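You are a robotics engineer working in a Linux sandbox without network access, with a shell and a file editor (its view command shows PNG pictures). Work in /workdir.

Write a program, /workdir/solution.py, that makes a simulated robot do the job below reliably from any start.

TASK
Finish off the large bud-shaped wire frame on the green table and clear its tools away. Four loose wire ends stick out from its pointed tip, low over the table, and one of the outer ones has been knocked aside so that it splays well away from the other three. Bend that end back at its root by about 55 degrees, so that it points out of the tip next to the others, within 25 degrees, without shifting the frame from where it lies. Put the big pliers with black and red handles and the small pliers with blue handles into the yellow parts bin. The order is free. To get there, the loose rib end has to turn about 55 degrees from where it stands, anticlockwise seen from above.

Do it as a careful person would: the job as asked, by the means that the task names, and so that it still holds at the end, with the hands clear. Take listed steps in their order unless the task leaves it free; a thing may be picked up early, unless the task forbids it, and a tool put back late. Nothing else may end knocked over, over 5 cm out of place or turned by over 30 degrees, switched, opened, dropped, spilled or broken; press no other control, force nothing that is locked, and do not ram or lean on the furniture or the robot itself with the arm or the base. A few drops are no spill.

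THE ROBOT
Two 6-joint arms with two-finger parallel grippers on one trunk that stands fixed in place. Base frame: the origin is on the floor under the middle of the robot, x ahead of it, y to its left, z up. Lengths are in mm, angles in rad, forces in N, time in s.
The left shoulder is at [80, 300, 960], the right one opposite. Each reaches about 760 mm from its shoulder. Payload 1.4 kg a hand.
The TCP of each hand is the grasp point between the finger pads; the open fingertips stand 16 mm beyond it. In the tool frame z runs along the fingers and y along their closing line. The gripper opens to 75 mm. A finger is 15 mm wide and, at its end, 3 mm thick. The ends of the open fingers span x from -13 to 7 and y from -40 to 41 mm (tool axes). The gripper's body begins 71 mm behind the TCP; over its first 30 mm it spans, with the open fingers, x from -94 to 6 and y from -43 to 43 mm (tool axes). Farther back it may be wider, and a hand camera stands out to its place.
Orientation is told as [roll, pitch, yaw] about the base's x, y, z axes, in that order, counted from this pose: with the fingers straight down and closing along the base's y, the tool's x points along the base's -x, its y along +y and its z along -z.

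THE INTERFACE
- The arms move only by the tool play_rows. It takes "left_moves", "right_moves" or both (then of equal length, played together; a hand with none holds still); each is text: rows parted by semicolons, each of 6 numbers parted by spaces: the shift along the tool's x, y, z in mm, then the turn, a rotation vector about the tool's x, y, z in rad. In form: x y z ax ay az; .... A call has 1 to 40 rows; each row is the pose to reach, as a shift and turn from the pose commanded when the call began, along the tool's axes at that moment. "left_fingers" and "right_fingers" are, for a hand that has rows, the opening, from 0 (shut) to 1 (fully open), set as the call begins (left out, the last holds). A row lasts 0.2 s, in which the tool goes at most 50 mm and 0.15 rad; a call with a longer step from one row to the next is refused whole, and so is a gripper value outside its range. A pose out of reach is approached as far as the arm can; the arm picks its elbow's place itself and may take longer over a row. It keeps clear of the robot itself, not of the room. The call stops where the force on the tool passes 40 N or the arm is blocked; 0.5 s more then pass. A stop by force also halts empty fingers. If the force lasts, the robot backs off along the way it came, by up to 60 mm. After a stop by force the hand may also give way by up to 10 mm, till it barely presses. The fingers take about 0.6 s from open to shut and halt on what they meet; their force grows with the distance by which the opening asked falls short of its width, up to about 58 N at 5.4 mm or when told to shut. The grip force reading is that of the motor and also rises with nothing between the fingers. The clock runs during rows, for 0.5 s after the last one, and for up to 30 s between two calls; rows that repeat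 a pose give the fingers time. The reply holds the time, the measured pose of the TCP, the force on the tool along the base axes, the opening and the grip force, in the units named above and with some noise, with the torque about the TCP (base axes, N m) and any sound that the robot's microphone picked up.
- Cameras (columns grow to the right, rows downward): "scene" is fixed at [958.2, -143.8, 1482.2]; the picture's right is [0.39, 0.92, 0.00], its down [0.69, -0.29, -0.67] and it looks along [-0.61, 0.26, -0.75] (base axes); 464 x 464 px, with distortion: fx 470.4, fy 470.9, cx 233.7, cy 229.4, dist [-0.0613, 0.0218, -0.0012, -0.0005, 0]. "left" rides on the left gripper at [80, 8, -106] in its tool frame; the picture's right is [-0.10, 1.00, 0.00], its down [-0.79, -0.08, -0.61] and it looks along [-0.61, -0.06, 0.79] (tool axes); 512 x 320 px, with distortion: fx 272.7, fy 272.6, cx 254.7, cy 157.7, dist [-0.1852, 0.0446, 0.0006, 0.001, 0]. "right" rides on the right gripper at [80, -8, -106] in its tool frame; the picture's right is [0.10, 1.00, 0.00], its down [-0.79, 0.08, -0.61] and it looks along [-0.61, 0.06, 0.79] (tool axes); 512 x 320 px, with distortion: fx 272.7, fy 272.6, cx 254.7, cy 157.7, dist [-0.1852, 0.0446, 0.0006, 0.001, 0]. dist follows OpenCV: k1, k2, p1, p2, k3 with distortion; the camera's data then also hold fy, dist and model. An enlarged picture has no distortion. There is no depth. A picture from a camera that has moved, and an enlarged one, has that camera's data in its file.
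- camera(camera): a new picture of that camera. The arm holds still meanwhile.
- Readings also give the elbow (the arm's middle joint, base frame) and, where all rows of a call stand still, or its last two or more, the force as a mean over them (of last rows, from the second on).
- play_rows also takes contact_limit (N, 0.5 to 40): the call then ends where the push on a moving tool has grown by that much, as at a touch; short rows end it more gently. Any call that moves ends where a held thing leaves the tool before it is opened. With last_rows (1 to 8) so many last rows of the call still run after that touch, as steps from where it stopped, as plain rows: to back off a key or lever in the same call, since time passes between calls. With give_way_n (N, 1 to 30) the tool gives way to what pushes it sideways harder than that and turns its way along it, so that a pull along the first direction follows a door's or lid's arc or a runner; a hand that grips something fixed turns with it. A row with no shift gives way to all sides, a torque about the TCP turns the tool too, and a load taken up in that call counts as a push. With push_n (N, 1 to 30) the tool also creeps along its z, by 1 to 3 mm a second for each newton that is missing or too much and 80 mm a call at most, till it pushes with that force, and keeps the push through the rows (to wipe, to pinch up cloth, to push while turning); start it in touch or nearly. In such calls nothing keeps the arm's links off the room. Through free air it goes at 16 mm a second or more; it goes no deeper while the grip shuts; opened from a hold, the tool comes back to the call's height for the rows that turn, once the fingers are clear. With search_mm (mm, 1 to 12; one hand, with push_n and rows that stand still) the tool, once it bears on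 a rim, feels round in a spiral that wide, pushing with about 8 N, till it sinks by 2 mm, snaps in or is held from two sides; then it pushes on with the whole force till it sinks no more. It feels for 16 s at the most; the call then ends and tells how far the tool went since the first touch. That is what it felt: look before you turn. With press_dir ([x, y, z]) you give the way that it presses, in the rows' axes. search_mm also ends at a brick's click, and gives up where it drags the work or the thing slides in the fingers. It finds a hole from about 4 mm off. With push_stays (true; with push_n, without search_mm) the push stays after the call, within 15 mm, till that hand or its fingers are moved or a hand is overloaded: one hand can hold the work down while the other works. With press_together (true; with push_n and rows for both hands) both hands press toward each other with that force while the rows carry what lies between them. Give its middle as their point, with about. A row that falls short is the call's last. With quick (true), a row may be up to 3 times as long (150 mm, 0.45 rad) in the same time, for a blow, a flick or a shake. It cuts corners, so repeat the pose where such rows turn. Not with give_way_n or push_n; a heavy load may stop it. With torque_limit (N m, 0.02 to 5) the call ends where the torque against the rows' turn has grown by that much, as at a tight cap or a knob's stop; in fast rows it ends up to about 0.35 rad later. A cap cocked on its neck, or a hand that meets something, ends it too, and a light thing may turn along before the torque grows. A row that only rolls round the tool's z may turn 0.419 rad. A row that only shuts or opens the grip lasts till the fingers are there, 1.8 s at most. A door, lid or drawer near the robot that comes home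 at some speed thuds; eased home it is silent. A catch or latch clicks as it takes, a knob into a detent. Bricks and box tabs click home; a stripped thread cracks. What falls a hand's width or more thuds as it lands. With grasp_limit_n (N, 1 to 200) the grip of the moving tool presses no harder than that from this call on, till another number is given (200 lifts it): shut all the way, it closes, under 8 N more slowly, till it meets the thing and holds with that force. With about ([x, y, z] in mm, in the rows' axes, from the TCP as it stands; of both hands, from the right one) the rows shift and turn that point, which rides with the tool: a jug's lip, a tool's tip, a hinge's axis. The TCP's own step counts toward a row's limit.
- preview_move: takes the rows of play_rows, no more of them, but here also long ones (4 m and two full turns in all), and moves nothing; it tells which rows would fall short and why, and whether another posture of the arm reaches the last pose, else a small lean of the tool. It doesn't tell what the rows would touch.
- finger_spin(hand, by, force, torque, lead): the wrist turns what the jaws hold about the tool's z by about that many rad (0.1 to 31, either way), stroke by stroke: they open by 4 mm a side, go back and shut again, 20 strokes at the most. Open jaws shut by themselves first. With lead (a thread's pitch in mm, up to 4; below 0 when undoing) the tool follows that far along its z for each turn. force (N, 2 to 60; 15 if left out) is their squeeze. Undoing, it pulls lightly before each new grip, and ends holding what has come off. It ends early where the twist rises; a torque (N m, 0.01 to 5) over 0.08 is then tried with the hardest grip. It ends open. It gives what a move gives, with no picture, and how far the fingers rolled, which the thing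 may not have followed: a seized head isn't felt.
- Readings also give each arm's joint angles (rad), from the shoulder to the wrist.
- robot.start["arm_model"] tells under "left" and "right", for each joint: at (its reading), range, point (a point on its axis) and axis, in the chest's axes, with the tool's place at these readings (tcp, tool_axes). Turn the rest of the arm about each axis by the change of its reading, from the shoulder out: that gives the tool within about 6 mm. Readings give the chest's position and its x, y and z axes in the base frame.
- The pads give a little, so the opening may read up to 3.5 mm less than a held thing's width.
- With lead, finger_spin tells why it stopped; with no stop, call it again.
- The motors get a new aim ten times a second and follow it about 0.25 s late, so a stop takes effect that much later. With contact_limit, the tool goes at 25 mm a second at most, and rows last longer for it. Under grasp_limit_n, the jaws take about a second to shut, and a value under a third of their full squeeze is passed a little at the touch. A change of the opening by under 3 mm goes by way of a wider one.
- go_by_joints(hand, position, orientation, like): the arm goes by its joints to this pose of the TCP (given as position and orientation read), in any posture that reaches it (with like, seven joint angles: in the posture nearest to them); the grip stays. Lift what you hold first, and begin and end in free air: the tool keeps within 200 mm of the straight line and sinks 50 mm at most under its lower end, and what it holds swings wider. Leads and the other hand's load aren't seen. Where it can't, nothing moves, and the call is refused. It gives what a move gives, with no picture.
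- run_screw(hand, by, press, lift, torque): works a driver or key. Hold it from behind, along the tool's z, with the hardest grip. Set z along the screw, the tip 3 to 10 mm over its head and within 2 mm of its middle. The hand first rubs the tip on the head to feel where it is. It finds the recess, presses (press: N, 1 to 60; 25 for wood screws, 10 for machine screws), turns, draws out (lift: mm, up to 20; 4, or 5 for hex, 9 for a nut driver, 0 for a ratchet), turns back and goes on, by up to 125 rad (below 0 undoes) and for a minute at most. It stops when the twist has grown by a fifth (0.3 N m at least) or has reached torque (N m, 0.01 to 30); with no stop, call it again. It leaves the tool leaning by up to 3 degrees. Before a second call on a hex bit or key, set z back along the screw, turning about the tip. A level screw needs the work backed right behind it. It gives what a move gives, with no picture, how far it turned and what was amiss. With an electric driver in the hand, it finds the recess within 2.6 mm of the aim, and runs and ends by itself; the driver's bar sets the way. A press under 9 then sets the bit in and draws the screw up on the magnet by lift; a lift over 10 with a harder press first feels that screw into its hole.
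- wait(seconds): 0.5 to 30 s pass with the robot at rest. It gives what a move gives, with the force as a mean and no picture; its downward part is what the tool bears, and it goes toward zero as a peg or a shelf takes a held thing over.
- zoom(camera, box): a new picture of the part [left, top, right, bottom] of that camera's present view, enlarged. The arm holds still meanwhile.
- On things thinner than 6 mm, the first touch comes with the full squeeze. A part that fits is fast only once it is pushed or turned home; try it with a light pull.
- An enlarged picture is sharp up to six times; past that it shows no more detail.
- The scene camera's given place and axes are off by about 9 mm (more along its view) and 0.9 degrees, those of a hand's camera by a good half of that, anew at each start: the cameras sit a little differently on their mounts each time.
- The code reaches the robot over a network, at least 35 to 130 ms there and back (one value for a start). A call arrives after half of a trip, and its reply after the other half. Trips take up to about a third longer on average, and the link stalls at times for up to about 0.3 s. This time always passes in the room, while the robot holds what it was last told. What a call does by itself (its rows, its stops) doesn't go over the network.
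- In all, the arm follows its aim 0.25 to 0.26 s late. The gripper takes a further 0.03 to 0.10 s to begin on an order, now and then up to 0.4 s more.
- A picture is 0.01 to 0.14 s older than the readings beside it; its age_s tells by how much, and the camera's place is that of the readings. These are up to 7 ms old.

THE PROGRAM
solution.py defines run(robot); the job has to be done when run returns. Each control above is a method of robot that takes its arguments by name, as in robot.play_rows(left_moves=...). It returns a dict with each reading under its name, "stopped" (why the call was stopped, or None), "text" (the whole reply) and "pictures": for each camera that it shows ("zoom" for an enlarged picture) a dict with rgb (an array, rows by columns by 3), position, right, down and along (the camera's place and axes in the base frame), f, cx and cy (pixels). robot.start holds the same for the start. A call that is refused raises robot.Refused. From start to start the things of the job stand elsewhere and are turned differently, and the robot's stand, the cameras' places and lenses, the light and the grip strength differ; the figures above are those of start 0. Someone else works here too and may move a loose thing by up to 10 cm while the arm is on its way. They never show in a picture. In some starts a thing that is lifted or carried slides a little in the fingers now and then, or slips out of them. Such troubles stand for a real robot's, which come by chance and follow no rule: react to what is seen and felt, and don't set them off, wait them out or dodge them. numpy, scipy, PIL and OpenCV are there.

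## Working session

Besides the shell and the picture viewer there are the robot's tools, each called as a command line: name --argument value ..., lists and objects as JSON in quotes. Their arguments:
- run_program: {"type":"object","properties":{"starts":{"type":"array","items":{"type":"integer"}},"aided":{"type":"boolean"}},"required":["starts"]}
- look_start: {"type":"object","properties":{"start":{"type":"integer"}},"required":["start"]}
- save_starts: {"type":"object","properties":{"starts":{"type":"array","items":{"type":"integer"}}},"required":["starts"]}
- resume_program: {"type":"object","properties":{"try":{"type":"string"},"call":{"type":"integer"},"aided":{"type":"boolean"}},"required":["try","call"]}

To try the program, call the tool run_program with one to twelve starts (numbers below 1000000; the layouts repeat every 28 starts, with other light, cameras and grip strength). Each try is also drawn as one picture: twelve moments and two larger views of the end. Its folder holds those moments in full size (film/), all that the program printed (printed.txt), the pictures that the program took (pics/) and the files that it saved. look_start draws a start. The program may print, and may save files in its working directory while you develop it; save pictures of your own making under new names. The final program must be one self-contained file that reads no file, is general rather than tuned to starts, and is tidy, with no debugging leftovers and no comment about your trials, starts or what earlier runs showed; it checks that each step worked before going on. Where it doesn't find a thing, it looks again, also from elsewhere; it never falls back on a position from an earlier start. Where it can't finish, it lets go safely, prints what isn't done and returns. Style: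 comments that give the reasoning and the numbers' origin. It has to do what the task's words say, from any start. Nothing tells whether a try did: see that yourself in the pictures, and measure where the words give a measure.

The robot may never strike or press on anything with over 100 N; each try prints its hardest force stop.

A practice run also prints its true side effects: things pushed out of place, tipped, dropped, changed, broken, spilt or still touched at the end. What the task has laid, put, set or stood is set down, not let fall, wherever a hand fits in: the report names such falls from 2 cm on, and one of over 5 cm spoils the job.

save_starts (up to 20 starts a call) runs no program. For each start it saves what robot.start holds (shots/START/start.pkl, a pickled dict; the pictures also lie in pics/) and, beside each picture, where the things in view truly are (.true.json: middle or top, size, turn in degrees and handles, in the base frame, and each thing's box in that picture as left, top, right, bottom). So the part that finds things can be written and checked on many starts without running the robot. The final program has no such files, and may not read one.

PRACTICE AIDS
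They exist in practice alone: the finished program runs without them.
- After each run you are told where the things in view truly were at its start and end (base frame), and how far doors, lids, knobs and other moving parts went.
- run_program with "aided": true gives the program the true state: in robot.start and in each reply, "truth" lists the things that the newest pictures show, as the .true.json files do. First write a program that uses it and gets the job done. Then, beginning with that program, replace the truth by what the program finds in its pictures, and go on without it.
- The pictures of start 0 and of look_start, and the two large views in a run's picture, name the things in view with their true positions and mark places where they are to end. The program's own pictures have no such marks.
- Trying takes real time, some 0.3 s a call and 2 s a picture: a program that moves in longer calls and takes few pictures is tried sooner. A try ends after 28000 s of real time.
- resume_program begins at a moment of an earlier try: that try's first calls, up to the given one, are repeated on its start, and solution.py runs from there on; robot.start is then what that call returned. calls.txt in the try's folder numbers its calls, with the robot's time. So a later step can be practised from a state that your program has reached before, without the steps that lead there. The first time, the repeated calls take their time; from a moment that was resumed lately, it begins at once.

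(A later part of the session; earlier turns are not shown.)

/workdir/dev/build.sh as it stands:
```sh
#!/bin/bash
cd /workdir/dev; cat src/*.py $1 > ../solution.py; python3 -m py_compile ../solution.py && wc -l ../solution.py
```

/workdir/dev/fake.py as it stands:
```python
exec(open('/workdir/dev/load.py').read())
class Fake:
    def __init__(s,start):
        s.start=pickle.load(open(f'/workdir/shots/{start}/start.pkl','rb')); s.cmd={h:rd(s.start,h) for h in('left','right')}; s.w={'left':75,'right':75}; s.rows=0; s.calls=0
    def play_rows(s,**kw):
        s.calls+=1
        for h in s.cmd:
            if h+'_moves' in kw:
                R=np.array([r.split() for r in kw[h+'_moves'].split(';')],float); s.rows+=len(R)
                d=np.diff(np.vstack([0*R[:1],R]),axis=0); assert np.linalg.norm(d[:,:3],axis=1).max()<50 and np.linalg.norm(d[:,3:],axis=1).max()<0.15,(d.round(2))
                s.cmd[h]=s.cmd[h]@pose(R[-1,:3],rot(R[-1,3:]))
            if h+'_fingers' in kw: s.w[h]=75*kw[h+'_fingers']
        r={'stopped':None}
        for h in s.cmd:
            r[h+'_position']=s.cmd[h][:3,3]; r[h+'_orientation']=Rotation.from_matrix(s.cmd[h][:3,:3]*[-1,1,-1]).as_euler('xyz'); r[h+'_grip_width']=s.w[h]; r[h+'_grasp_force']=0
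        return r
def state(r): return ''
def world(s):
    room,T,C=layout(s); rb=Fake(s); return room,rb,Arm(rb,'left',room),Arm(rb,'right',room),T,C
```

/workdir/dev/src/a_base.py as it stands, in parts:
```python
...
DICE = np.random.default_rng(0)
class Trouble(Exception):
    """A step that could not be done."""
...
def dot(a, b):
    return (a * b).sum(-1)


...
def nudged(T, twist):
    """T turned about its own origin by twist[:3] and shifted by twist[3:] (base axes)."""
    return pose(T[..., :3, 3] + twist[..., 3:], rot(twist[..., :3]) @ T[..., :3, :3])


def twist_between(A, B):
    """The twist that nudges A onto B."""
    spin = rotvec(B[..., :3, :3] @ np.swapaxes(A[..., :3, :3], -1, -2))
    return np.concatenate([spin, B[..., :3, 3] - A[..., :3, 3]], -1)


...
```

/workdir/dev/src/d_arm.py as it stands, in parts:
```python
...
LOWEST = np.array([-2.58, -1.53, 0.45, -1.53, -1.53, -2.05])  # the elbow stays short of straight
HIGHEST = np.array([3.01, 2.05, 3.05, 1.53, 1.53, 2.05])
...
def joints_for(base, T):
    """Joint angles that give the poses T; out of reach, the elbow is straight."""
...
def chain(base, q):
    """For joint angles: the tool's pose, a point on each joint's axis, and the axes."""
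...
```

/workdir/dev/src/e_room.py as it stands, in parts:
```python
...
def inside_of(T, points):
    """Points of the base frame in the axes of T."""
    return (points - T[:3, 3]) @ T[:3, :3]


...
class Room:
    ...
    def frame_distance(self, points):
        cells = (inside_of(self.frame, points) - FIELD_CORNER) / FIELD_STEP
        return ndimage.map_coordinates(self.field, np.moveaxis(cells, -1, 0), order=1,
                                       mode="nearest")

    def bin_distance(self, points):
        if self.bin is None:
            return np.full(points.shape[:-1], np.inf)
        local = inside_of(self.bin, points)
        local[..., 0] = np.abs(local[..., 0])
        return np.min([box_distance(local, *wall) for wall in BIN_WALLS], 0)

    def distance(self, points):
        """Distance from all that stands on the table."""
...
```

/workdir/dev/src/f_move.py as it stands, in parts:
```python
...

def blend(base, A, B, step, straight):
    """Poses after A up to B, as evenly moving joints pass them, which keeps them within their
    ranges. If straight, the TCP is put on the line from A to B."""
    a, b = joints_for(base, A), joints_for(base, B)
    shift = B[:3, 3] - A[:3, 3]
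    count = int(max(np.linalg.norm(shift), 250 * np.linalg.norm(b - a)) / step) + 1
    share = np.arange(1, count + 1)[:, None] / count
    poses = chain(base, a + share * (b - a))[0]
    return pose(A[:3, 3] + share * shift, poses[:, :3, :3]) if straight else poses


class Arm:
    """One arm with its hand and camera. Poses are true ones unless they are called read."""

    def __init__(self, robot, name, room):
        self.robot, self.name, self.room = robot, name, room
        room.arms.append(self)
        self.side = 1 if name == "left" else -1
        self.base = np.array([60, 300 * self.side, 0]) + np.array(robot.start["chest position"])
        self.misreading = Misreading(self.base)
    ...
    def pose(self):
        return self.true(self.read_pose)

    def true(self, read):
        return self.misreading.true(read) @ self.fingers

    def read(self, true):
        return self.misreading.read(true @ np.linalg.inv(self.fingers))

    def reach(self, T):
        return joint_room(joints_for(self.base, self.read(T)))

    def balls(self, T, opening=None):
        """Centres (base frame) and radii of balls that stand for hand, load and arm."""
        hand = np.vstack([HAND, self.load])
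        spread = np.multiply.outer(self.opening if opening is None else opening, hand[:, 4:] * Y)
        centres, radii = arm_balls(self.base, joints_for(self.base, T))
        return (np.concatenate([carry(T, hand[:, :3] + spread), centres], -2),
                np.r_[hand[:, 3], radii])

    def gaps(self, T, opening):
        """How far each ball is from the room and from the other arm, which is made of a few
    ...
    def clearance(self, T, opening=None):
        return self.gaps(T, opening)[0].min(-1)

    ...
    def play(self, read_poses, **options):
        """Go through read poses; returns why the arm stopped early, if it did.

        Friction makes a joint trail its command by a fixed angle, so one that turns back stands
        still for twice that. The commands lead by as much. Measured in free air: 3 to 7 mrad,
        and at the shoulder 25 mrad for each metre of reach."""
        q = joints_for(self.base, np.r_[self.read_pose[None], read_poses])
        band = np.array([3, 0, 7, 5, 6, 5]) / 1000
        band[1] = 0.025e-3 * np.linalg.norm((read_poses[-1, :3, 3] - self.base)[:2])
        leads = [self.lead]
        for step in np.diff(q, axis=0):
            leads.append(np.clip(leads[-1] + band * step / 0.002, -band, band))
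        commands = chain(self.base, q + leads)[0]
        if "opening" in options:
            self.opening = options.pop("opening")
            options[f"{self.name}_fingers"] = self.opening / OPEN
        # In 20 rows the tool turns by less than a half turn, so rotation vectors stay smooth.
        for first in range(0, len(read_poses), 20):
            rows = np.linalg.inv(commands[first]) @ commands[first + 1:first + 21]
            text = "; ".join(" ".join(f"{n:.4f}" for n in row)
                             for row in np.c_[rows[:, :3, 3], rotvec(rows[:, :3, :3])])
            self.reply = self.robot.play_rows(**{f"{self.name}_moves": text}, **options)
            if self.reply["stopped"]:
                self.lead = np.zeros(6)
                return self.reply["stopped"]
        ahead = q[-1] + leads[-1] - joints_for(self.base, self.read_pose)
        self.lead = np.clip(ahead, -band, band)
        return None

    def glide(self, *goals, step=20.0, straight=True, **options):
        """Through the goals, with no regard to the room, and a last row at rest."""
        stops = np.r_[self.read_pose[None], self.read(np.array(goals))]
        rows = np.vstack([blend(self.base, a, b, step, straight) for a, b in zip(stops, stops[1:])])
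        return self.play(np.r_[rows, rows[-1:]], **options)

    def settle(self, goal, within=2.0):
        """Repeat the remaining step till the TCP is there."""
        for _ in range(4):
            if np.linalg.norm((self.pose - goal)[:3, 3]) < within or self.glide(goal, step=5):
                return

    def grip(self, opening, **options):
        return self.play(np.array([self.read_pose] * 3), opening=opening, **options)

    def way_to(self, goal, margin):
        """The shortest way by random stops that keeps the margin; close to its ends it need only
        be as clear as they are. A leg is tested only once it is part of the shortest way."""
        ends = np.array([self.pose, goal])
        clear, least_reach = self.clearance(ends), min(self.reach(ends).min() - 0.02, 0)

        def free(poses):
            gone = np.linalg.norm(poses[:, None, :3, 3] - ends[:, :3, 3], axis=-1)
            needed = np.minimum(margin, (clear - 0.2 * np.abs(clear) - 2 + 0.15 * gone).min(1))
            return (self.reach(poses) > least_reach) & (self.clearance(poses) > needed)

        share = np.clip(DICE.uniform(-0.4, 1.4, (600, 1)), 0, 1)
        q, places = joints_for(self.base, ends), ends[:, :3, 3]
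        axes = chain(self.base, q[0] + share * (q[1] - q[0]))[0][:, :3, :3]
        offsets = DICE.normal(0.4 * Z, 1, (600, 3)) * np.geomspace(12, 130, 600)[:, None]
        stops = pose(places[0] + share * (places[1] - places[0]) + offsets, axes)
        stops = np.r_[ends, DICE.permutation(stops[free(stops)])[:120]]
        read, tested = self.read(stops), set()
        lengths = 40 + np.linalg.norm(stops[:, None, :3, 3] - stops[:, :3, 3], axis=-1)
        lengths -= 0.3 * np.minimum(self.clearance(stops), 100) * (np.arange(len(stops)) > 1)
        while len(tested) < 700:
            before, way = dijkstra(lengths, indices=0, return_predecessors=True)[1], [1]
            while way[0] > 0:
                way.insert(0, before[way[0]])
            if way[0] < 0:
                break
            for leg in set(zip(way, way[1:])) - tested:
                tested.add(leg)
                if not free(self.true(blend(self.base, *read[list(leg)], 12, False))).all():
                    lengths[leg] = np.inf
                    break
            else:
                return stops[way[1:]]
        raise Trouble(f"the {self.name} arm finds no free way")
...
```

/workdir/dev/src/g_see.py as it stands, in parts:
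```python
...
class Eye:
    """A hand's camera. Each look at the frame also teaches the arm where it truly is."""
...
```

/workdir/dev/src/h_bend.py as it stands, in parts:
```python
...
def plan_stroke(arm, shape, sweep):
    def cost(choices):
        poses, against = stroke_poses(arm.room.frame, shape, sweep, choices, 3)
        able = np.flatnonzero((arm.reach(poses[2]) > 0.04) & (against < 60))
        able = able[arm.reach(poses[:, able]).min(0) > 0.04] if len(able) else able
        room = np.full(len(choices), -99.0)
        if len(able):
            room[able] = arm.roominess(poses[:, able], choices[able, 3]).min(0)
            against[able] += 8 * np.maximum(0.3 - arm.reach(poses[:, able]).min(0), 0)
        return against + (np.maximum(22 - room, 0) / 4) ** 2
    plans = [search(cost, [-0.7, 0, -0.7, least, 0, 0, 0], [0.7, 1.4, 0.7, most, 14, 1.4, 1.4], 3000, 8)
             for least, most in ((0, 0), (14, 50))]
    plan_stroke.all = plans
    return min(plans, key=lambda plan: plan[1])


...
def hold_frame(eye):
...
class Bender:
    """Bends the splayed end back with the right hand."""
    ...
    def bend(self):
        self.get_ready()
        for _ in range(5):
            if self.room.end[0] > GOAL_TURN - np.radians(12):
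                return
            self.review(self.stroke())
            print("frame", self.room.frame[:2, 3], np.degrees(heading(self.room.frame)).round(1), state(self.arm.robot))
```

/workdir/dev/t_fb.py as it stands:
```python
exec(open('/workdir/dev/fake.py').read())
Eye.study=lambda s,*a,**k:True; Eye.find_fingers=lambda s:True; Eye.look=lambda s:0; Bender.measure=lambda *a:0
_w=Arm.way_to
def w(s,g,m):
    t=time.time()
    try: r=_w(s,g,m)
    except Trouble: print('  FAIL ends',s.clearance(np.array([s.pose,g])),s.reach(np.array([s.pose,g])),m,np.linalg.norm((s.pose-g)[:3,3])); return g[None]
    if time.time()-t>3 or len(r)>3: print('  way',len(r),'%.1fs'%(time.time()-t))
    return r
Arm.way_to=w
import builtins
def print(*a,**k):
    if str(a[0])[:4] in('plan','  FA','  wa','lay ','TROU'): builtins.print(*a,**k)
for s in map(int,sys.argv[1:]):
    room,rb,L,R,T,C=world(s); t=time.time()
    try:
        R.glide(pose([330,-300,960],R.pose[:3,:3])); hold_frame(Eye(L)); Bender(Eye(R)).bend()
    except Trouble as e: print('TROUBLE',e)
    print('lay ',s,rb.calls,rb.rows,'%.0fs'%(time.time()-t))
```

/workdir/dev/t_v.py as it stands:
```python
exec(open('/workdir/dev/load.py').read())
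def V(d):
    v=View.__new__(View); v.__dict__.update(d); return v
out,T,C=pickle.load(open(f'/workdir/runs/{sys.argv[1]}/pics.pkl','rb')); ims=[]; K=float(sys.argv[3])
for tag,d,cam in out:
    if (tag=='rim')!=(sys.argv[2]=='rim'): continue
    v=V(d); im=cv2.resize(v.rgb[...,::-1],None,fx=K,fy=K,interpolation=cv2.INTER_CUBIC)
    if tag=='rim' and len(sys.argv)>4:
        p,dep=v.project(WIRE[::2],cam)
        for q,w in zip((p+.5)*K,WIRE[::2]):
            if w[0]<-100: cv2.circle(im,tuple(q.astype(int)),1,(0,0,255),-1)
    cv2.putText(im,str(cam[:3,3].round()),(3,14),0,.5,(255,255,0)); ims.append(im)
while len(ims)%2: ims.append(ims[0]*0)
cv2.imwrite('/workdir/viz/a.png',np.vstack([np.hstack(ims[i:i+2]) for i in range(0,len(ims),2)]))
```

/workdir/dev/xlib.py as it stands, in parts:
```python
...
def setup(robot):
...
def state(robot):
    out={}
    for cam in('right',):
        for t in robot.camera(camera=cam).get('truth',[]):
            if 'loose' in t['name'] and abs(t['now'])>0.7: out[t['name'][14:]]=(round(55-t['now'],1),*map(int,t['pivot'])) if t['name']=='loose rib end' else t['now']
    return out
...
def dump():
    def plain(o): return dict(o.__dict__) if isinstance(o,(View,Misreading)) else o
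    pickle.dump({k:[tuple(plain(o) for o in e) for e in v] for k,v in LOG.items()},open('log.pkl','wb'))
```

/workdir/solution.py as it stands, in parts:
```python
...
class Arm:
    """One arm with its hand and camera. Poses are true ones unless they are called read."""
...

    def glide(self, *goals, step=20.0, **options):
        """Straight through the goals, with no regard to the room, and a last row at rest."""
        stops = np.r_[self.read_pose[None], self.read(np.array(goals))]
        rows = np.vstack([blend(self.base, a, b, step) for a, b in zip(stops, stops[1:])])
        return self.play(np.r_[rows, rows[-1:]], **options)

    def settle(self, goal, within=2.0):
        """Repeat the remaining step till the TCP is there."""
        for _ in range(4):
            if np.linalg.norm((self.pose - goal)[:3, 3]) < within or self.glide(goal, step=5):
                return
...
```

```bash
cd /workdir/dev; cat > t_fb2.py <<'E'
exec(open('/workdir/dev/t_fb.py').read().split('for s in map')[0])
def w(s,g,m):
    try: return _w(s,g,m)
    except Trouble:
        P=np.r_[s.pose[None],blend(s.base,s.pose,g,25,False)]; r=s.room
        for T in P:
            c,rad=s.balls(T); ga=s.gaps(T,None)[0]; k=ga.argmin(); d={'frame':r.frame_distance(c[k:k+1])[0],'bin':r.bin_distance(c[k:k+1])[0],'table':c[k,2]-720,'all':r.distance(c[k:k+1])[0]}
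            builtins.print(inside_of(r.frame,T[:3,3]).round(),'gap %.0f'%ga[k],'tool',inside_of(T,c[k]).round(),{a:int(b-rad[k]) for a,b in d.items()},'%.2f'%s.reach(T))
        sys.exit()
Arm.way_to=w
room,rb,L,R,T,C=world(int(sys.argv[1]))
R.glide(pose([330,-300,960],R.pose[:3,:3])); hold_frame(Eye(L)); Bender(Eye(R)).bend()
E
python3 t_fb2.py 6 & python3 t_fb2.py 24 > /tmp/o2; wait; cat /tmp/o2
```

```text
plan 21 deg price 21.6 room 8 [-29.   1. -29.] [40.92  0.15  0.73  0.59]
[-256. -117.  209.] gap 54 tool [-12.  22.  16.] {'frame': 53, 'bin': 81, 'table': 205, 'all': 53} 0.83
[-246. -116.  202.] gap 44 tool [-12.  22.  16.] {'frame': 43, 'bin': 74, 'table': 198, 'all': 43} 0.86
[-235. -117.  196.] gap 34 tool [-12.  22.  16.] {'frame': 33, 'bin': 68, 'table': 192, 'all': 33} 0.88
[-224. -118.  190.] gap 24 tool [-12.  22.  16.] {'frame': 24, 'bin': 63, 'table': 186, 'all': 24} 0.86
[-213. -119.  184.] gap 15 tool [-19.  22.   8.] {'frame': 14, 'bin': 68, 'table': 190, 'all': 14} 0.85
[-202. -121.  178.] gap 6 tool [-19.  22.   8.] {'frame': 5, 'bin': 67, 'table': 185, 'all': 5} 0.83
[-191. -124.  172.] gap -3 tool [-19.  22.   8.] {'frame': -2, 'bin': 67, 'table': 180, 'all': -2} 0.81
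[-180. -127.  166.] gap -8 tool [-19.  22.   8.] {'frame': -8, 'bin': 68, 'table': 175, 'all': -8} 0.79
[-169. -131.  161.] gap -13 tool [-26.  22.   1.] {'frame': -12, 'bin': 80, 'table': 180, 'all': -12} 0.77
[-158. -136.  155.] gap -15 tool [-26.  22.   1.] {'frame': -15, 'bin': 83, 'table': 175, 'all': -15} 0.75
[-147. -141.  150.] gap -17 tool [-26.  22.   1.] {'frame': -17, 'bin': 88, 'table': 170, 'all': -17} 0.73
[-137. -147.  145.] gap -18 tool [-26.  22.   1.] {'frame': -17, 'bin': 93, 'table': 166, 'all': -17} 0.71
[-126. -153.  140.] gap -18 tool [-26.  22.   1.] {'frame': -18, 'bin': 99, 'table': 161, 'all': -18} 0.70
[-116. -160.  135.] gap -16 tool [-26.  22.   1.] {'frame': -15, 'bin': 105, 'table': 156, 'all': -15} 0.68
[-106. -167.  130.] gap -12 tool [-12.  22.  16.] {'frame': -12, 'bin': 107, 'table': 132, 'all': -12} 0.66
[ -96. -175.  125.] gap -13 tool [  88.   -0. -116.] {'frame': 135, 'bin': -13, 'table': 109, 'all': -13} 0.64
[ -87. -183.  120.] gap -10 tool [  88.   16. -116.] {'frame': 137, 'bin': -10, 'table': 101, 'all': -10} 0.62
[ -78. -192.  116.] gap 3 tool [-12.  22.  16.] {'frame': 3, 'bin': 129, 'table': 119, 'all': 3} 0.60
[ -70. -201.  112.] gap 10 tool [-12.  22.  16.] {'frame': 9, 'bin': 135, 'table': 115, 'all': 9} 0.58
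[ -63. -211.  108.] gap 17 tool [-12.  22.  16.] {'frame': 17, 'bin': 141, 'table': 110, 'all': 17} 0.56
[ -55. -220.  104.] gap 25 tool [-12.  22.  16.] {'frame': 25, 'bin': 147, 'table': 106, 'all': 25} 0.55
plan 21 deg price 21.1 room 6 [  3.  18. -27.] [38.    4.13  0.5   0.35]
[-252. -104.  209.] gap 46 tool [-12.  21.  16.] {'frame': 45, 'bin': 82, 'table': 204, 'all': 45} 0.87
[-240. -102.  203.] gap 34 tool [-12.  21.  16.] {'frame': 33, 'bin': 76, 'table': 198, 'all': 33} 0.88
[-228. -101.  197.] gap 22 tool [-12.  21.  16.] {'frame': 21, 'bin': 71, 'table': 192, 'all': 21} 0.90
[-216. -101.  191.] gap 10 tool [-12.  21.  16.] {'frame': 10, 'bin': 68, 'table': 187, 'all': 10} 0.90
[-204. -101.  185.] gap -1 tool [-19.  21.   8.] {'frame': -1, 'bin': 75, 'table': 191, 'all': -1} 0.85
[-192. -103.  179.] gap -12 tool [-19.  21.   8.] {'frame': -12, 'bin': 76, 'table': 185, 'all': -12} 0.81
[-180. -105.  173.] gap -22 tool [-26.  21.   1.] {'frame': -22, 'bin': 86, 'table': 189, 'all': -22} 0.77
[-168. -107.  166.] gap -30 tool [-26.  21.   1.] {'frame': -29, 'bin': 89, 'table': 183, 'all': -29} 0.73
[-157. -111.  160.] gap -35 tool [-26.  21.   1.] {'frame': -35, 'bin': 93, 'table': 177, 'all': -35} 0.68
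[-146. -115.  154.] gap -38 tool [-26.  21.   1.] {'frame': -38, 'bin': 99, 'table': 171, 'all': -38} 0.64
[-135. -120.  147.] gap -40 tool [-26.  21.   1.] {'frame': -40, 'bin': 105, 'table': 166, 'all': -40} 0.60
[-125. -126.  141.] gap -41 tool [-26.  21.   1.] {'frame': -41, 'bin': 111, 'table': 160, 'all': -41} 0.55
[-115. -132.  134.] gap -40 tool [-19.  21.   8.] {'frame': -40, 'bin': 114, 'table': 145, 'all': -40} 0.51
[-105. -139.  128.] gap -37 tool [-12.  21.  16.] {'frame': -37, 'bin': 118, 'table': 130, 'all': -37} 0.47
[ -96. -146.  121.] gap -34 tool [-12.  21.  16.] {'frame': -33, 'bin': 125, 'table': 124, 'all': -33} 0.42
[ -88. -154.  114.] gap -28 tool [-12.  21.  16.] {'frame': -27, 'bin': 132, 'table': 119, 'all': -27} 0.38
[ -80. -163.  108.] gap -21 tool [-19.  21.   8.] {'frame': -21, 'bin': 141, 'table': 122, 'all': -21} 0.34
[ -73. -172.  101.] gap -14 tool [-12.  21.  16.] {'frame': -13, 'bin': 144, 'table': 107, 'all': -13} 0.30
[ -67. -182.   94.] gap -6 tool [-12.  21.  16.] {'frame': -5, 'bin': 149, 'table': 101, 'all': -5} 0.25
[ -62. -192.   88.] gap 3 tool [-12.  21.  16.] {'frame': 3, 'bin': 154, 'table': 95, 'all': 3} 0.21
[ -57. -202.   81.] gap 10 tool [ 6. 21. 16.] {'frame': 23, 'bin': 145, 'table': 77, 'all': 10} 0.17
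[ -53. -213.   75.] gap 13 tool [ 6. 21. 16.] {'frame': 33, 'bin': 148, 'table': 70, 'all': 13} 0.12
[ -50. -224.   68.] gap 23 tool [ 6. 21. 16.] {'frame': 44, 'bin': 150, 'table': 64, 'all': 23} 0.08
```

```bash
cd /workdir/dev; python3 - <<'E'
p='src/f_move.py'; s=open(p).read()
a=s.index('def blend('); b=s.index('class Arm')
s=s[:a]+'''JOINT_SWAY = np.array([450, 500, 350, 220, 200, 110])  # mm that the hand moves for 1 rad of each


def joint_line(a, b, step):
    """Joint angles after a up to b, about step mm apart."""
    count = int(np.linalg.norm((b - a) * np.minimum(JOINT_SWAY, 300)) / step) + 1
    return np.linspace(a, b, count + 1)[1:]


def joint_way(ends, free):
    """Corners of a free way between two postures, or None. Two trees grow from the ends towards
    random postures till they meet (RRT-Connect); then the way's corners are cut."""
    def advance(a, b):
        line = joint_line(a, b, 12)
        return line[:np.argmin(np.r_[free(line), False])]

    def grow(tree, target):
        branch = min(tree, key=lambda way: dot(*[(way[-1] - target) * JOINT_SWAY] * 2))
        line = advance(branch[-1], target)
        tree += [branch + [q] for q in line[::-4]]
        return branch + list(line[-1:])

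    trees = [[ends[0]]], [[ends[1]]]
    trees, target = [list(tree) for tree in trees], ends[1]
    for k in range(500):
        first = grow(trees[k % 2], target)
        second = grow(trees[1 - k % 2], first[-1])
        if np.allclose(first[-1], second[-1]):
            way = second + first[-2::-1] if k % 2 else first + second[-2::-1]
            way = np.vstack([way[0], *(joint_line(a, b, 30) for a, b in zip(way, way[1:]))])
            corners = [0]
            while corners[-1] < len(way) - 1:
                at = corners[-1]
                corners.append(next((far for far in range(len(way) - 1, at + 1, -1)
                                     if free(joint_line(way[at], way[far], 12)).all()), at + 1))
            return way[corners]
        around = trees[1 - k % 2][DICE.integers(len(trees[1 - k % 2]))][-1]
        target = np.clip(around + DICE.normal(0, 110, 6) / JOINT_SWAY, LOWEST, HIGHEST)
    return None


'''+s[b:]
a=s.index('    def glide('); b=s.index('    def settle')
s=s[:a]+'''    def glide(self, *goals, step=20.0, **options):
        """Straight through the goals, with no regard to the room, and a last row at rest."""
        rows = [self.read_pose]
        for goal in self.read(np.array(goals)):
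            twist = twist_between(rows[-1], goal)
            count = int(np.linalg.norm(twist * np.repeat([200, 1], 3)) / step) + 1
            rows += list(nudged(rows[-1], np.linspace(0, twist, count + 1)[1:]))
        return self.play(np.array(rows[1:] + rows[-1:]), **options)

'''+s[b:]
a=s.index('    def way_to(')
s=s[:a]+'''    def way_to(self, goal, margin):
        """A way that keeps the margin, or else most of it; close to its ends it need only be as
        clear as they are."""
        ends = np.array([self.pose, goal])
        clear = self.clearance(ends)

        def free(q):
            poses = self.true(chain(self.base, q)[0])
            gone = np.linalg.norm(poses[:, None, :3, 3] - ends[:, :3, 3], axis=-1)
            needed = np.minimum(margin, (clear - 0.2 * np.abs(clear) - 2 + 0.12 * gone).min(1))
            return self.clearance(poses) > needed

        for margin in margin, 0.6 * margin:
            way = joint_way(joints_for(self.base, self.read(ends)), free)
            if way is not None:
                return way
        raise Trouble(f"the {self.name} arm finds no free way")

    def go(self, goal, margin=30.0, step=16.0, **options):
        """By a free way, resting at its corners, which the trailing arm would cut otherwise."""
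        way = self.way_to(goal, margin)
        q = np.vstack([np.r_[joint_line(a, b, step), [b]] for a, b in zip(way, way[1:])])
        stopped = self.play(chain(self.base, q)[0], **options)
        if stopped:
            raise Trouble(f"the {self.name} arm was stopped on its way: {stopped}")
'''
s=s.replace('''    trees = [[ends[0]]], [[ends[1]]]
    trees, target = [list(tree) for tree in trees], ends[1]
''','''    trees, target = ([[ends[0]]], [[ends[1]]]), ends[1]
''')
open(p,'w').write(s)
E
sed -i 's/len(r)>3/len(r)>4/; s/return g\[None\]/return joints_for(s.base,np.array([s.pose,g]))/' t_fb.py
python3 t_fb.py 6 24 26 11 & python3 t_fb.py 24 6 17 20 > /tmp/o2; wait; cat /tmp/o2
```

```text
plan 30 deg price 24.2 room 7 [-12.  13. -31.] [0.   0.07 0.45 0.58]
plan 26 deg price 9.1 room 15 [-32.  28.   0.] [0.   1.94 0.56 0.72]
lay  6 60 387 26s
plan 21 deg price 21.4 room 8 [-28.   1. -27.] [41.21  0.    0.74  0.53]
plan 19 deg price 5.3 room 17 [-26.  18. -13.] [0.   2.83 0.55 0.85]
lay  24 59 412 32s
plan 21 deg price 15.6 room 10 [  9.  24. -30.] [32.49  3.96  0.5   0.42]
plan 19 deg price 4.7 room 17 [-17.  21. -14.] [0.   2.65 0.25 0.94]
lay  26 59 394 35s
plan 21 deg price 13.5 room 11 [ 14.  27. -29.] [35.16  8.15  0.46  0.31]
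plan 19 deg price 4.3 room 15 [ 1. 22. -1.] [30.93 11.04  0.56  0.73]
lay  11 58 387 35s
plan 21 deg price 22.0 room 9 [-18.   8. -38.] [0.   0.23 0.62 0.39]
plan 19 deg price 5.6 room 15 [-26.  18. -13.] [0.   4.97 0.55 1.15]
lay  24 59 381 32s
plan 21 deg price 21.0 room 6 [ -1.  16. -26.] [39.6   2.73  0.41  0.82]
plan 19 deg price 5.5 room 16 [-26.  18. -12.] [0.   3.46 0.47 0.42]
lay  6 58 374 30s
plan 21 deg price 11.9 room 11 [ 16.  29. -30.] [34.33  7.81  0.47  0.57]
plan 19 deg price 2.6 room 16 [ 4. 23. -1.] [33.54 12.37  0.05  0.62]
lay  17 57 389 37s
plan 21 deg price 12.8 room 13 [36. 48. 14.] [31.71  2.92  0.57  0.86]
plan 19 deg price 15.3 room 12 [-32.  16. -34.] [36.78  8.65  0.31  0.61]
lay  20 60 397 43s
```

```bash
cd /workdir/dev; python3 - <<'E'
p='src/f_move.py'; s=open(p).read()
s=s.replace("(b - a) * np.minimum(JOINT_SWAY, 300)","(b - a) * JOINT_SWAY").replace("220, 200, 110])","220, 200, 150])").replace("margin=30.0, step=16.0","margin=30.0, step=20.0")
s=s.replace('''        commands = chain(self.base, q + leads)[0]
''','''        commands = list(chain(self.base, q[:1] + leads[0])[0])
        for command in chain(self.base, q + leads)[0][1:]:
            commands += steps_between(commands[-1], command, 45)
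        commands = np.array(commands)
''').replace("for first in range(0, len(read_poses), 20):","for first in range(0, len(commands) - 1, 20):")
s=s.replace('''            twist = twist_between(rows[-1], goal)
            count = int(np.linalg.norm(twist * np.repeat([200, 1], 3)) / step) + 1
            rows += list(nudged(rows[-1], np.linspace(0, twist, count + 1)[1:]))
''','''            rows += steps_between(rows[-1], goal, step)
''')
s=s.replace('''def joint_line(''','''def steps_between(A, B, step):
    """Poses after A straight up to B, at most step mm apart; 1 rad counts as 400 mm."""
    twist = twist_between(A, B)
    count = int(np.linalg.norm(twist * np.repeat([400, 1], 3)) / step) + 1
    return list(nudged(A, np.linspace(0, twist, count + 1)[1:]))


def joint_line(''')
open(p,'w').write(s)
p='src/h_bend.py'; s=open(p).read()
s=s.replace("    plan_stroke.all = plans\n","")
open(p,'w').write(s)
E
cat > x6.py <<'E'

def run(robot):
    try:
        room,L,arm,T,C=setup(robot); eye=Eye(arm)
        arm.glide(pose([330,-300,960],arm.pose[:3,:3]))
        hold_frame(Eye(L))
        Bender(eye).bend()
        L.grip(26); L.glide(L.pose@pose(-80*Z),step=8); print(state(robot))
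    except Trouble as t: print('TROUBLE',t)
    finally: dump()
E
sed -i 's/    print("reg %.2f".*/    print("reg %.2f" % share, np.round(twist_between(view.pose, camera) * ([57] * 3 + [1] * 3)).astype(int).tolist(), end=" ")/' src/g_see.py
python3 t_fb.py 13; ./build.sh "xlib.py x6.py"
```

```text
plan 30 deg price 4.9 room 17 [36. 48.  4.] [40.56  5.25  0.66  0.3 ]
plan 26 deg price 0.1 room 22 [13. 29.  0.] [0.   9.55 0.87 0.96]
lay  13 61 427 45s
1176 ../solution.py
```

run_program --starts '[4,6]' --aided true

```text
start 4: the program ran to its end; ended at 198 s after 103 calls; force stops 0; side effects: none; picture: runs/022_start4/film.png
truly, at the start (base frame, mm): combination pliers middle [318.0, 185.0, 728.0], turned -86.0 degrees; scrap tray top [370.0, -88.0, 724.0], turned -180.0 degrees; small blue pliers middle [319.0, 415.0, 727.0], turned 83.0 degrees; pliers handle middle [343.0, 201.0, 728.0], turned to 1.0 degrees (shut 0.0, open 32.0); pliers handle middle [293.0, 408.0, 726.0], turned to 6.0 degrees (shut 0.0, open 32.0); parts bin middle [370.0, -88.0, 782.0], turned -180.0 degrees; thick wooden mandrel middle [460.0, 532.0, 780.0], turned -180.0 degrees; large wire frame middle [656.0, 136.0, 870.0], turned -180.0 degrees; upright wire end tip middle [611.0, 565.0, 879.0], turned to -0.0 degrees (shut 0.0, open 178.0); upright wire end middle middle [610.0, 567.0, 851.0], turned to -0.0 degrees (shut 0.0, open 178.0); loose rib end tip middle [597.0, -37.0, 782.0], turned to -0.0 degrees (shut 0.0, open 178.0); small started wire frame middle [590.0, 652.0, 770.0], turned 180.0 degrees; red lamp cord middle [98.0, -549.0, 1093.0]; long hooked wire end middle middle [817.0, 169.0, 955.0], turned to 0.0 degrees (shut 0.0,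 open 178.0); long hooked wire end tip middle [817.0, 167.0, 963.0], turned to 0.0 degrees (shut 0.0, open 178.0)
truly, at the end (base frame, mm): loose rib end middle [646.0, -26.0, 757.0], turned to 8.2 degrees (shut 0.0, open 178.0); combination pliers middle [318.0, 185.0, 728.0], turned -86.0 degrees; small blue pliers middle [319.0, 415.0, 727.0], turned 83.0 degrees; raised wire end middle [532.0, 186.0, 966.0], turned to -0.0 degrees (shut 0.0, open 178.0); raised wire end middle middle [547.0, 195.0, 977.0], turned to 0.1 degrees (shut 0.0, open 178.0); raised wire end tip middle [566.0, 209.0, 987.0], turned to -0.0 degrees (shut 0.0, open 178.0); loose rib end tip middle [623.0, -74.0, 759.0], turned to -2.0 degrees (shut 0.0, open 178.0); loose rib end tip middle [658.0, -108.0, 752.0], turned to -0.1 degrees (shut 0.0, open 178.0); loose rib end tip middle [692.0, -115.0, 776.0], turned to -0.1 degrees (shut 0.0, open 178.0); loose rib end middle middle [636.0, -47.0, 759.0], turned to -5.6 degrees (shut 0.0, open 178.0); loose rib end middle middle [660.0, -71.0, 756.0], turned to -0.2 degrees (shut 0.0, open 178.0); loose rib end middle middle [685.0, -73.0, 771.0], turned to -0.1 degrees (shut 0.0, open 178.0); pliers handle middle [343.0, 201.0, 728.0], turned to 1.0 degrees (shut 0.0, open 32.0); loose rib end middle [663.0, -41.0, 759.0], turned to -0.2 degrees (shut 0.0, open 178.0); loose rib end middle [677.0, -39.0, 766.0], turned to -0.3 degrees (shut 0.0, open 178.0); loose rib end tip middle [718.0, -90.0, 760.0], turned to -0.1 degrees (shut 0.0, open 178.0)
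truly, parts that move: pliers handle turns from 0 (shut) to 32 (open) degrees: 1 at the start, 1 to 1 on the way, 1 at the end; pliers handle turns from 0 (shut) to 32 (open) degrees: 6 at the start, 6 to 6 on the way, 6 at the end; upright wire end tip turns from 0 (shut) to 178 (open) degrees: -0 at the start, -0 to -0 on the way, -0 at the end; upright wire end middle turns from 0 (shut) to 178 (open) degrees: -0 at the start, -0 to -0 on the way, -0 at the end; loose rib end tip turns from 0 (shut) to 178 (open) degrees: -0 at the start, -0 to -0 on the way, -0 at the end; long hooked wire end middle turns from 0 (shut) to 178 (open) degrees: 0 at the start, 0 to 0 on the way, 0 at the end; long hooked wire end tip turns from 0 (shut) to 178 (open) degrees: 0 at the start, 0 to 0 on the way, 0 at the end; straight wire end middle turns from 0 (shut) to 178 (open) degrees: -0 at the start, -0 to -0 on the way, -0 at the end
scene share 0.36
frame [659.1 131. ] off [ 3.1 -5. ] 0.2
reg 0.31 [2, 0, 0, 9, -6, -8] fingers [ 3.2 -1.3 -7.1] 0.72
reg 0.34 [1, 0, 0, 5, -9, 2] reg 0.22 [0, 1, 1, 1, -1, 2] held 5.8 17.7 [-0.3 -0.1 -1.4]
reg 0.47 [-2, 0, 2, 12, -11, -9] fingers [ 4.6  3.5 -7.8] 0.83
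reg 0.55 [0, 0, 0, 4, 1, 2] reg 0.43 [-1, 0, 0, 4, -1, -4] shape [ 1.  -0.4  0.2] [2.7 2.4]
plan 30 deg price 6.3 room 16 [36. 45. -0.] [25.7  8.1  0.1  0.5]
reg 0.42 [0, 0, 0, -3, 8, 1] reg 0.37 [0, 0, 0, 0, -5, 2] shape [ 0.1 -0.5  1. ] [2.7 2.3 4.6 3.7]
 in [-1.4 -0.2 -0. ] {'': (0.0, 651, -19, 756)}
    [-3. -5. -7.] {'': (0.1, 651, -19, 756)}
    [ 0. -8. -9.] {'': (4.2, 651, -19, 756)}
    [-2.  0. -7.] {'': (13.8, 651, -19, 756)}
    [-1. -1. -6.] {'': (17.9, 651, -19, 756)}
   out [ -9.9  -3.  -19.3]
reg 0.44 [0, 0, 0, 1, -1, 1] reg 0.51 [0, 0, 0, -2, 4, -1] shape [17.7  0.6  1.3] [3.6 2.4]
frame [660.  127.8] 0.1 {'': (18.0, 651, -19, 756), 'tip': -0.8}
plan 21 deg price 0.2 room 22 [13. 29. -7.] [30.9 10.   0.   1.1]
reg 0.47 [0, 0, 0, -1, 0, 2] reg 0.43 [0, 0, 0, 1, -3, 0] shape [18.2 -1.   2.3] [2.4 2.7 4.1 1.5]
 in [-0.5  1.1  2.3] {'': (18.0, 651, -19, 756), 'tip': -0.8}
    [-0. -6. -9.] {'': (18.2, 651, -19, 756), 'tip': -0.8}
    [ 0. -6. -8.] {'': (23.3, 651, -19, 756), 'tip': -1.0, 'middle': -0.9}
    [-1. -2. -6.] {'': (32.6, 651, -19, 756), 'tip': -1.3, 'middle': -1.1}
   out [-1.2 -6.9 -9.2]
reg 0.52 [0, 0, 0, 0, -2, -1] reg 0.43 [0, 0, 0, -1, -3, 1] shape [32.9 -1.   3.3] [3.1 4.1]
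frame [661.2 131.6] 0.1 {'': (32.8, 651, -19, 756), 'tip': -1.4, 'middle': -1.7}
plan 23 deg price 0.2 room 22 [11. 28.  7.] [0.  9.9 0.1 1.3]
reg 0.48 [0, 0, 0, 0, 5, 1] reg 0.46 [0, 0, 0, 0, 1, 0] shape [32.6 -1.2  4.3] [3.5 4.1 0.6 0.6]
 in [-1.1  0.3 -1.9] {'tip': -1.4, 'middle': -1.7}
    [-1. -3. -6.] {'tip': -1.5, 'middle': -1.9}
    [ 3. -4. -9.] {'tip': -1.7, 'middle': -2.1}
    [ 0. -0. -5.] {'tip': -1.9, 'middle': -2.5}
   out [ 3.6 -2.  -1. ]
reg 0.42 [0, 0, 0, 3, 3, -2] reg 0.53 [0, 0, 0, -3, 2, 0] shape [44.7 -5.3  5. ] [4.1 2.8]
frame [660.9 128. ] 0.2 {'': (46.8, 651, -19, 756), 'tip': -2.0, 'middle': -5.6}
{'': (46.8, 651, -19, 756), 'tip': -2.0, 'middle': -5.6}

start 6: the program ran to its end; ended at 190 s after 101 calls; force stops 0; side effects: none; picture: runs/022_start6/film.png
truly, at the start (base frame, mm): combination pliers middle [385.0, 107.0, 728.0], turned -99.0 degrees; scrap tray top [458.0, -140.0, 724.0], turned -180.0 degrees; small blue pliers middle [389.0, 392.0, 727.0], turned 52.0 degrees; pliers handle middle [363.0, 400.0, 726.0], turned to 6.0 degrees (shut 0.0, open 32.0); parts bin middle [458.0, -140.0, 782.0], turned -180.0 degrees; pliers handle middle [412.0, 117.0, 728.0], turned to 1.0 degrees (shut 0.0, open 32.0); thick wooden mandrel middle [548.0, 480.0, 780.0], turned -180.0 degrees; upright wire end middle [594.0, 580.0, 827.0], turned to -0.0 degrees (shut 0.0, open 178.0); upright wire end tip middle [699.0, 513.0, 879.0], turned to -0.0 degrees (shut 0.0, open 178.0); red lamp cord middle [148.0, -549.0, 1093.0]; large wire frame middle [744.0, 84.0, 870.0], turned -180.0 degrees; small started wire frame middle [678.0, 600.0, 770.0], turned 180.0 degrees
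truly, at the end (base frame, mm): loose rib end middle [735.0, -78.0, 757.0], turned to 4.6 degrees (shut 0.0, open 178.0); combination pliers middle [385.0, 107.0, 728.0], turned -99.0 degrees; scrap tray top [458.0, -140.0, 724.0], turned -180.0 degrees; small blue pliers middle [389.0, 392.0, 727.0], turned 52.0 degrees; raised wire end middle [619.0, 134.0, 966.0], turned to -0.0 degrees (shut 0.0, open 178.0); raised wire end middle middle [634.0, 143.0, 977.0], turned to 0.1 degrees (shut 0.0, open 178.0); raised wire end tip middle [653.0, 158.0, 987.0], turned to -0.0 degrees (shut 0.0, open 178.0); parts bin middle [458.0, -140.0, 782.0], turned -180.0 degrees; loose rib end tip middle [716.0, -128.0, 762.0], turned to -1.8 degrees (shut 0.0, open 178.0); loose rib end middle middle [727.0, -100.0, 759.0], turned to 0.3 degrees (shut 0.0, open 178.0); loose rib end middle middle [748.0, -122.0, 756.0], turned to -0.1 degrees (shut 0.0, open 178.0); loose rib end tip middle [747.0, -159.0, 752.0], turned to -0.1 degrees (shut 0.0, open 178.0); loose rib end middle [751.0, -92.0, 759.0], turned to -0.3 degrees (shut 0.0, open 178.0); loose rib end middle middle [773.0, -124.0, 771.0], turned to -0.0 degrees (shut 0.0, open 178.0); loose rib end middle [766.0, -90.0, 766.0], turned to -0.3 degrees (shut 0.0, open 178.0); pliers handle middle [412.0, 117.0, 728.0], turned to 1.0 degrees (shut 0.0, open 32.0)
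truly, parts that move: pliers handle turns from 0 (shut) to 32 (open) degrees: 6 at the start, 6 to 6 on the way, 6 at the end; pliers handle turns from 0 (shut) to 32 (open) degrees: 1 at the start, 1 to 1 on the way, 1 at the end; upright wire end turns from 0 (shut) to 178 (open) degrees: -0 at the start, -0 to -0 on the way, -0 at the end; upright wire end tip turns from 0 (shut) to 178 (open) degrees: -0 at the start, -0 to -0 on the way, -0 at the end; straight wire end tip turns from 0 (shut) to 178 (open) degrees: -0 at the start, -0 to -0 on the way, -0 at the end; straight wire end middle turns from 0 (shut) to 178 (open) degrees: -0 at the start, -0 to -0 on the way, -0 at the end; raised wire end middle turns from 0 (shut) to 178 (open) degrees: 0 at the start, 0 to 0.1 on the way, 0.1 at the end; raised wire end tip turns from 0 (shut) to 178 (open) degrees: -0 at the start, -0 to -0 on the way, -0 at the end
scene share 0.36
frame [762.1  93.4] off [18.1  9.4] 0.4
reg 0.30 [2, 2, -2, 24, 3, -6] fingers [ 4.4  4.2 -5. ] 0.69
reg 0.38 [1, 0, 0, 5, 1, 0] reg 0.29 [1, 0, 0, 3, 2, 4] held 6.2 18.2 [0.4 0.2 0.3]
reg 0.45 [-3, -2, -1, 22, 10, -3] fingers [-0.9  6.5  3. ] 0.55
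reg 0.47 [0, 0, 0, -3, 6, 1] reg 0.57 [0, 0, 0, 3, 0, 6] shape [-0.  -0.   0.2] [1.8 4.3]
plan 21 deg price 22.4 room 8 [-27.   2. -26.] [29.3  0.2  0.7  0.6]
reg 0.38 [1, -1, 0, 4, -1, -2] reg 0.37 [0, 0, 0, -1, -5, 1] shape [0.2 0.3 0.3] [1.8 4.2 0.8 1. ]
 in [ 2.  -0.1  1.5] {'': (0.0, 738, -71, 756)}
    [  2. -10.  -2.] {'': (0.3, 738, -71, 756)}
    [ 3. -6. -0.] {'': (7.3, 738, -71, 756)}
    [ 2. -2.  2.] {'': (16.8, 738, -71, 756)}
   out [ 0.3 -7.6 -0.9]
reg 0.56 [0, 0, 0, 2, -1, 2] reg 0.46 [0, 0, 0, 1, 4, -1] shape [16.8 -0.   1. ] [2.5 3.9]
frame [759.9  92. ] 0.5 {}
plan 22 deg price 8.0 room 14 [-26.  16. -14.] [0.  2.1 0.4 1.1]
reg 0.41 [0, 0, 1, 2, -2, 1] reg 0.36 [0, 0, -1, -1, 3, -2] shape [16.9  0.6  1.1] [2.3 3.7 2.7 0.1]
 in [0.2 0.4 0.3] {'': (16.9, 738, -71, 756)}
    [ 4. -6. -3.] {'': (17.2, 738, -71, 756), 'tip': -0.8}
    [ 3. -4. -2.] {'': (24.8, 739, -70, 756), 'tip': -0.9}
    [ 0.  0. -0.] {'': (34.5, 739, -70, 756), 'tip': -1.1}
   out [ 1.9 -3.9 -0.4]
reg 0.45 [0, 0, -1, 2, 2, -3] reg 0.57 [0, 0, 1, -2, -1, 2] shape [35.7 -0.7  1.6] [5.8 4. ]
frame [762.8  94. ] 0.6 {'': (34.9, 739, -70, 756), 'tip': -1.2}
plan 20 deg price 10.3 room 16 [-40.  33.   3.] [0.  1.3 0.4 0.9]
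reg 0.44 [0, 0, 0, 0, 2, 3] reg 0.42 [0, 0, 0, 0, -1, 0] shape [35.4 -0.8  1.6] [5.6 4.  1.6 0.8]
 in [-1.1  0.3 -2.1] {'tip': -1.2}
    [ 5. -6.  1.] {'tip': -1.3}
    [ 3. -3.  2.] {'tip': -1.5}
    [ 2. -1.  4.] {'tip': -1.7}
   out [ 6.  -3.8  8.3]
reg 0.57 [0, 0, 0, 1, 2, 1] reg 0.47 [0, 0, 0, 1, 2, -2] shape [50.9 -0.2  1.6] [4.2 8. ]
frame [759.3  92.1] 0.8 {'': (50.4, 739, -70, 756), 'tip': -1.8}
{'': (50.4, 739, -70, 756), 'tip': -1.8}
```

```bash
cd /workdir/dev; rm -f ../viz/a.png; python3 t_v.py 021_start0 other 1.1
```

```text
(no output)
```

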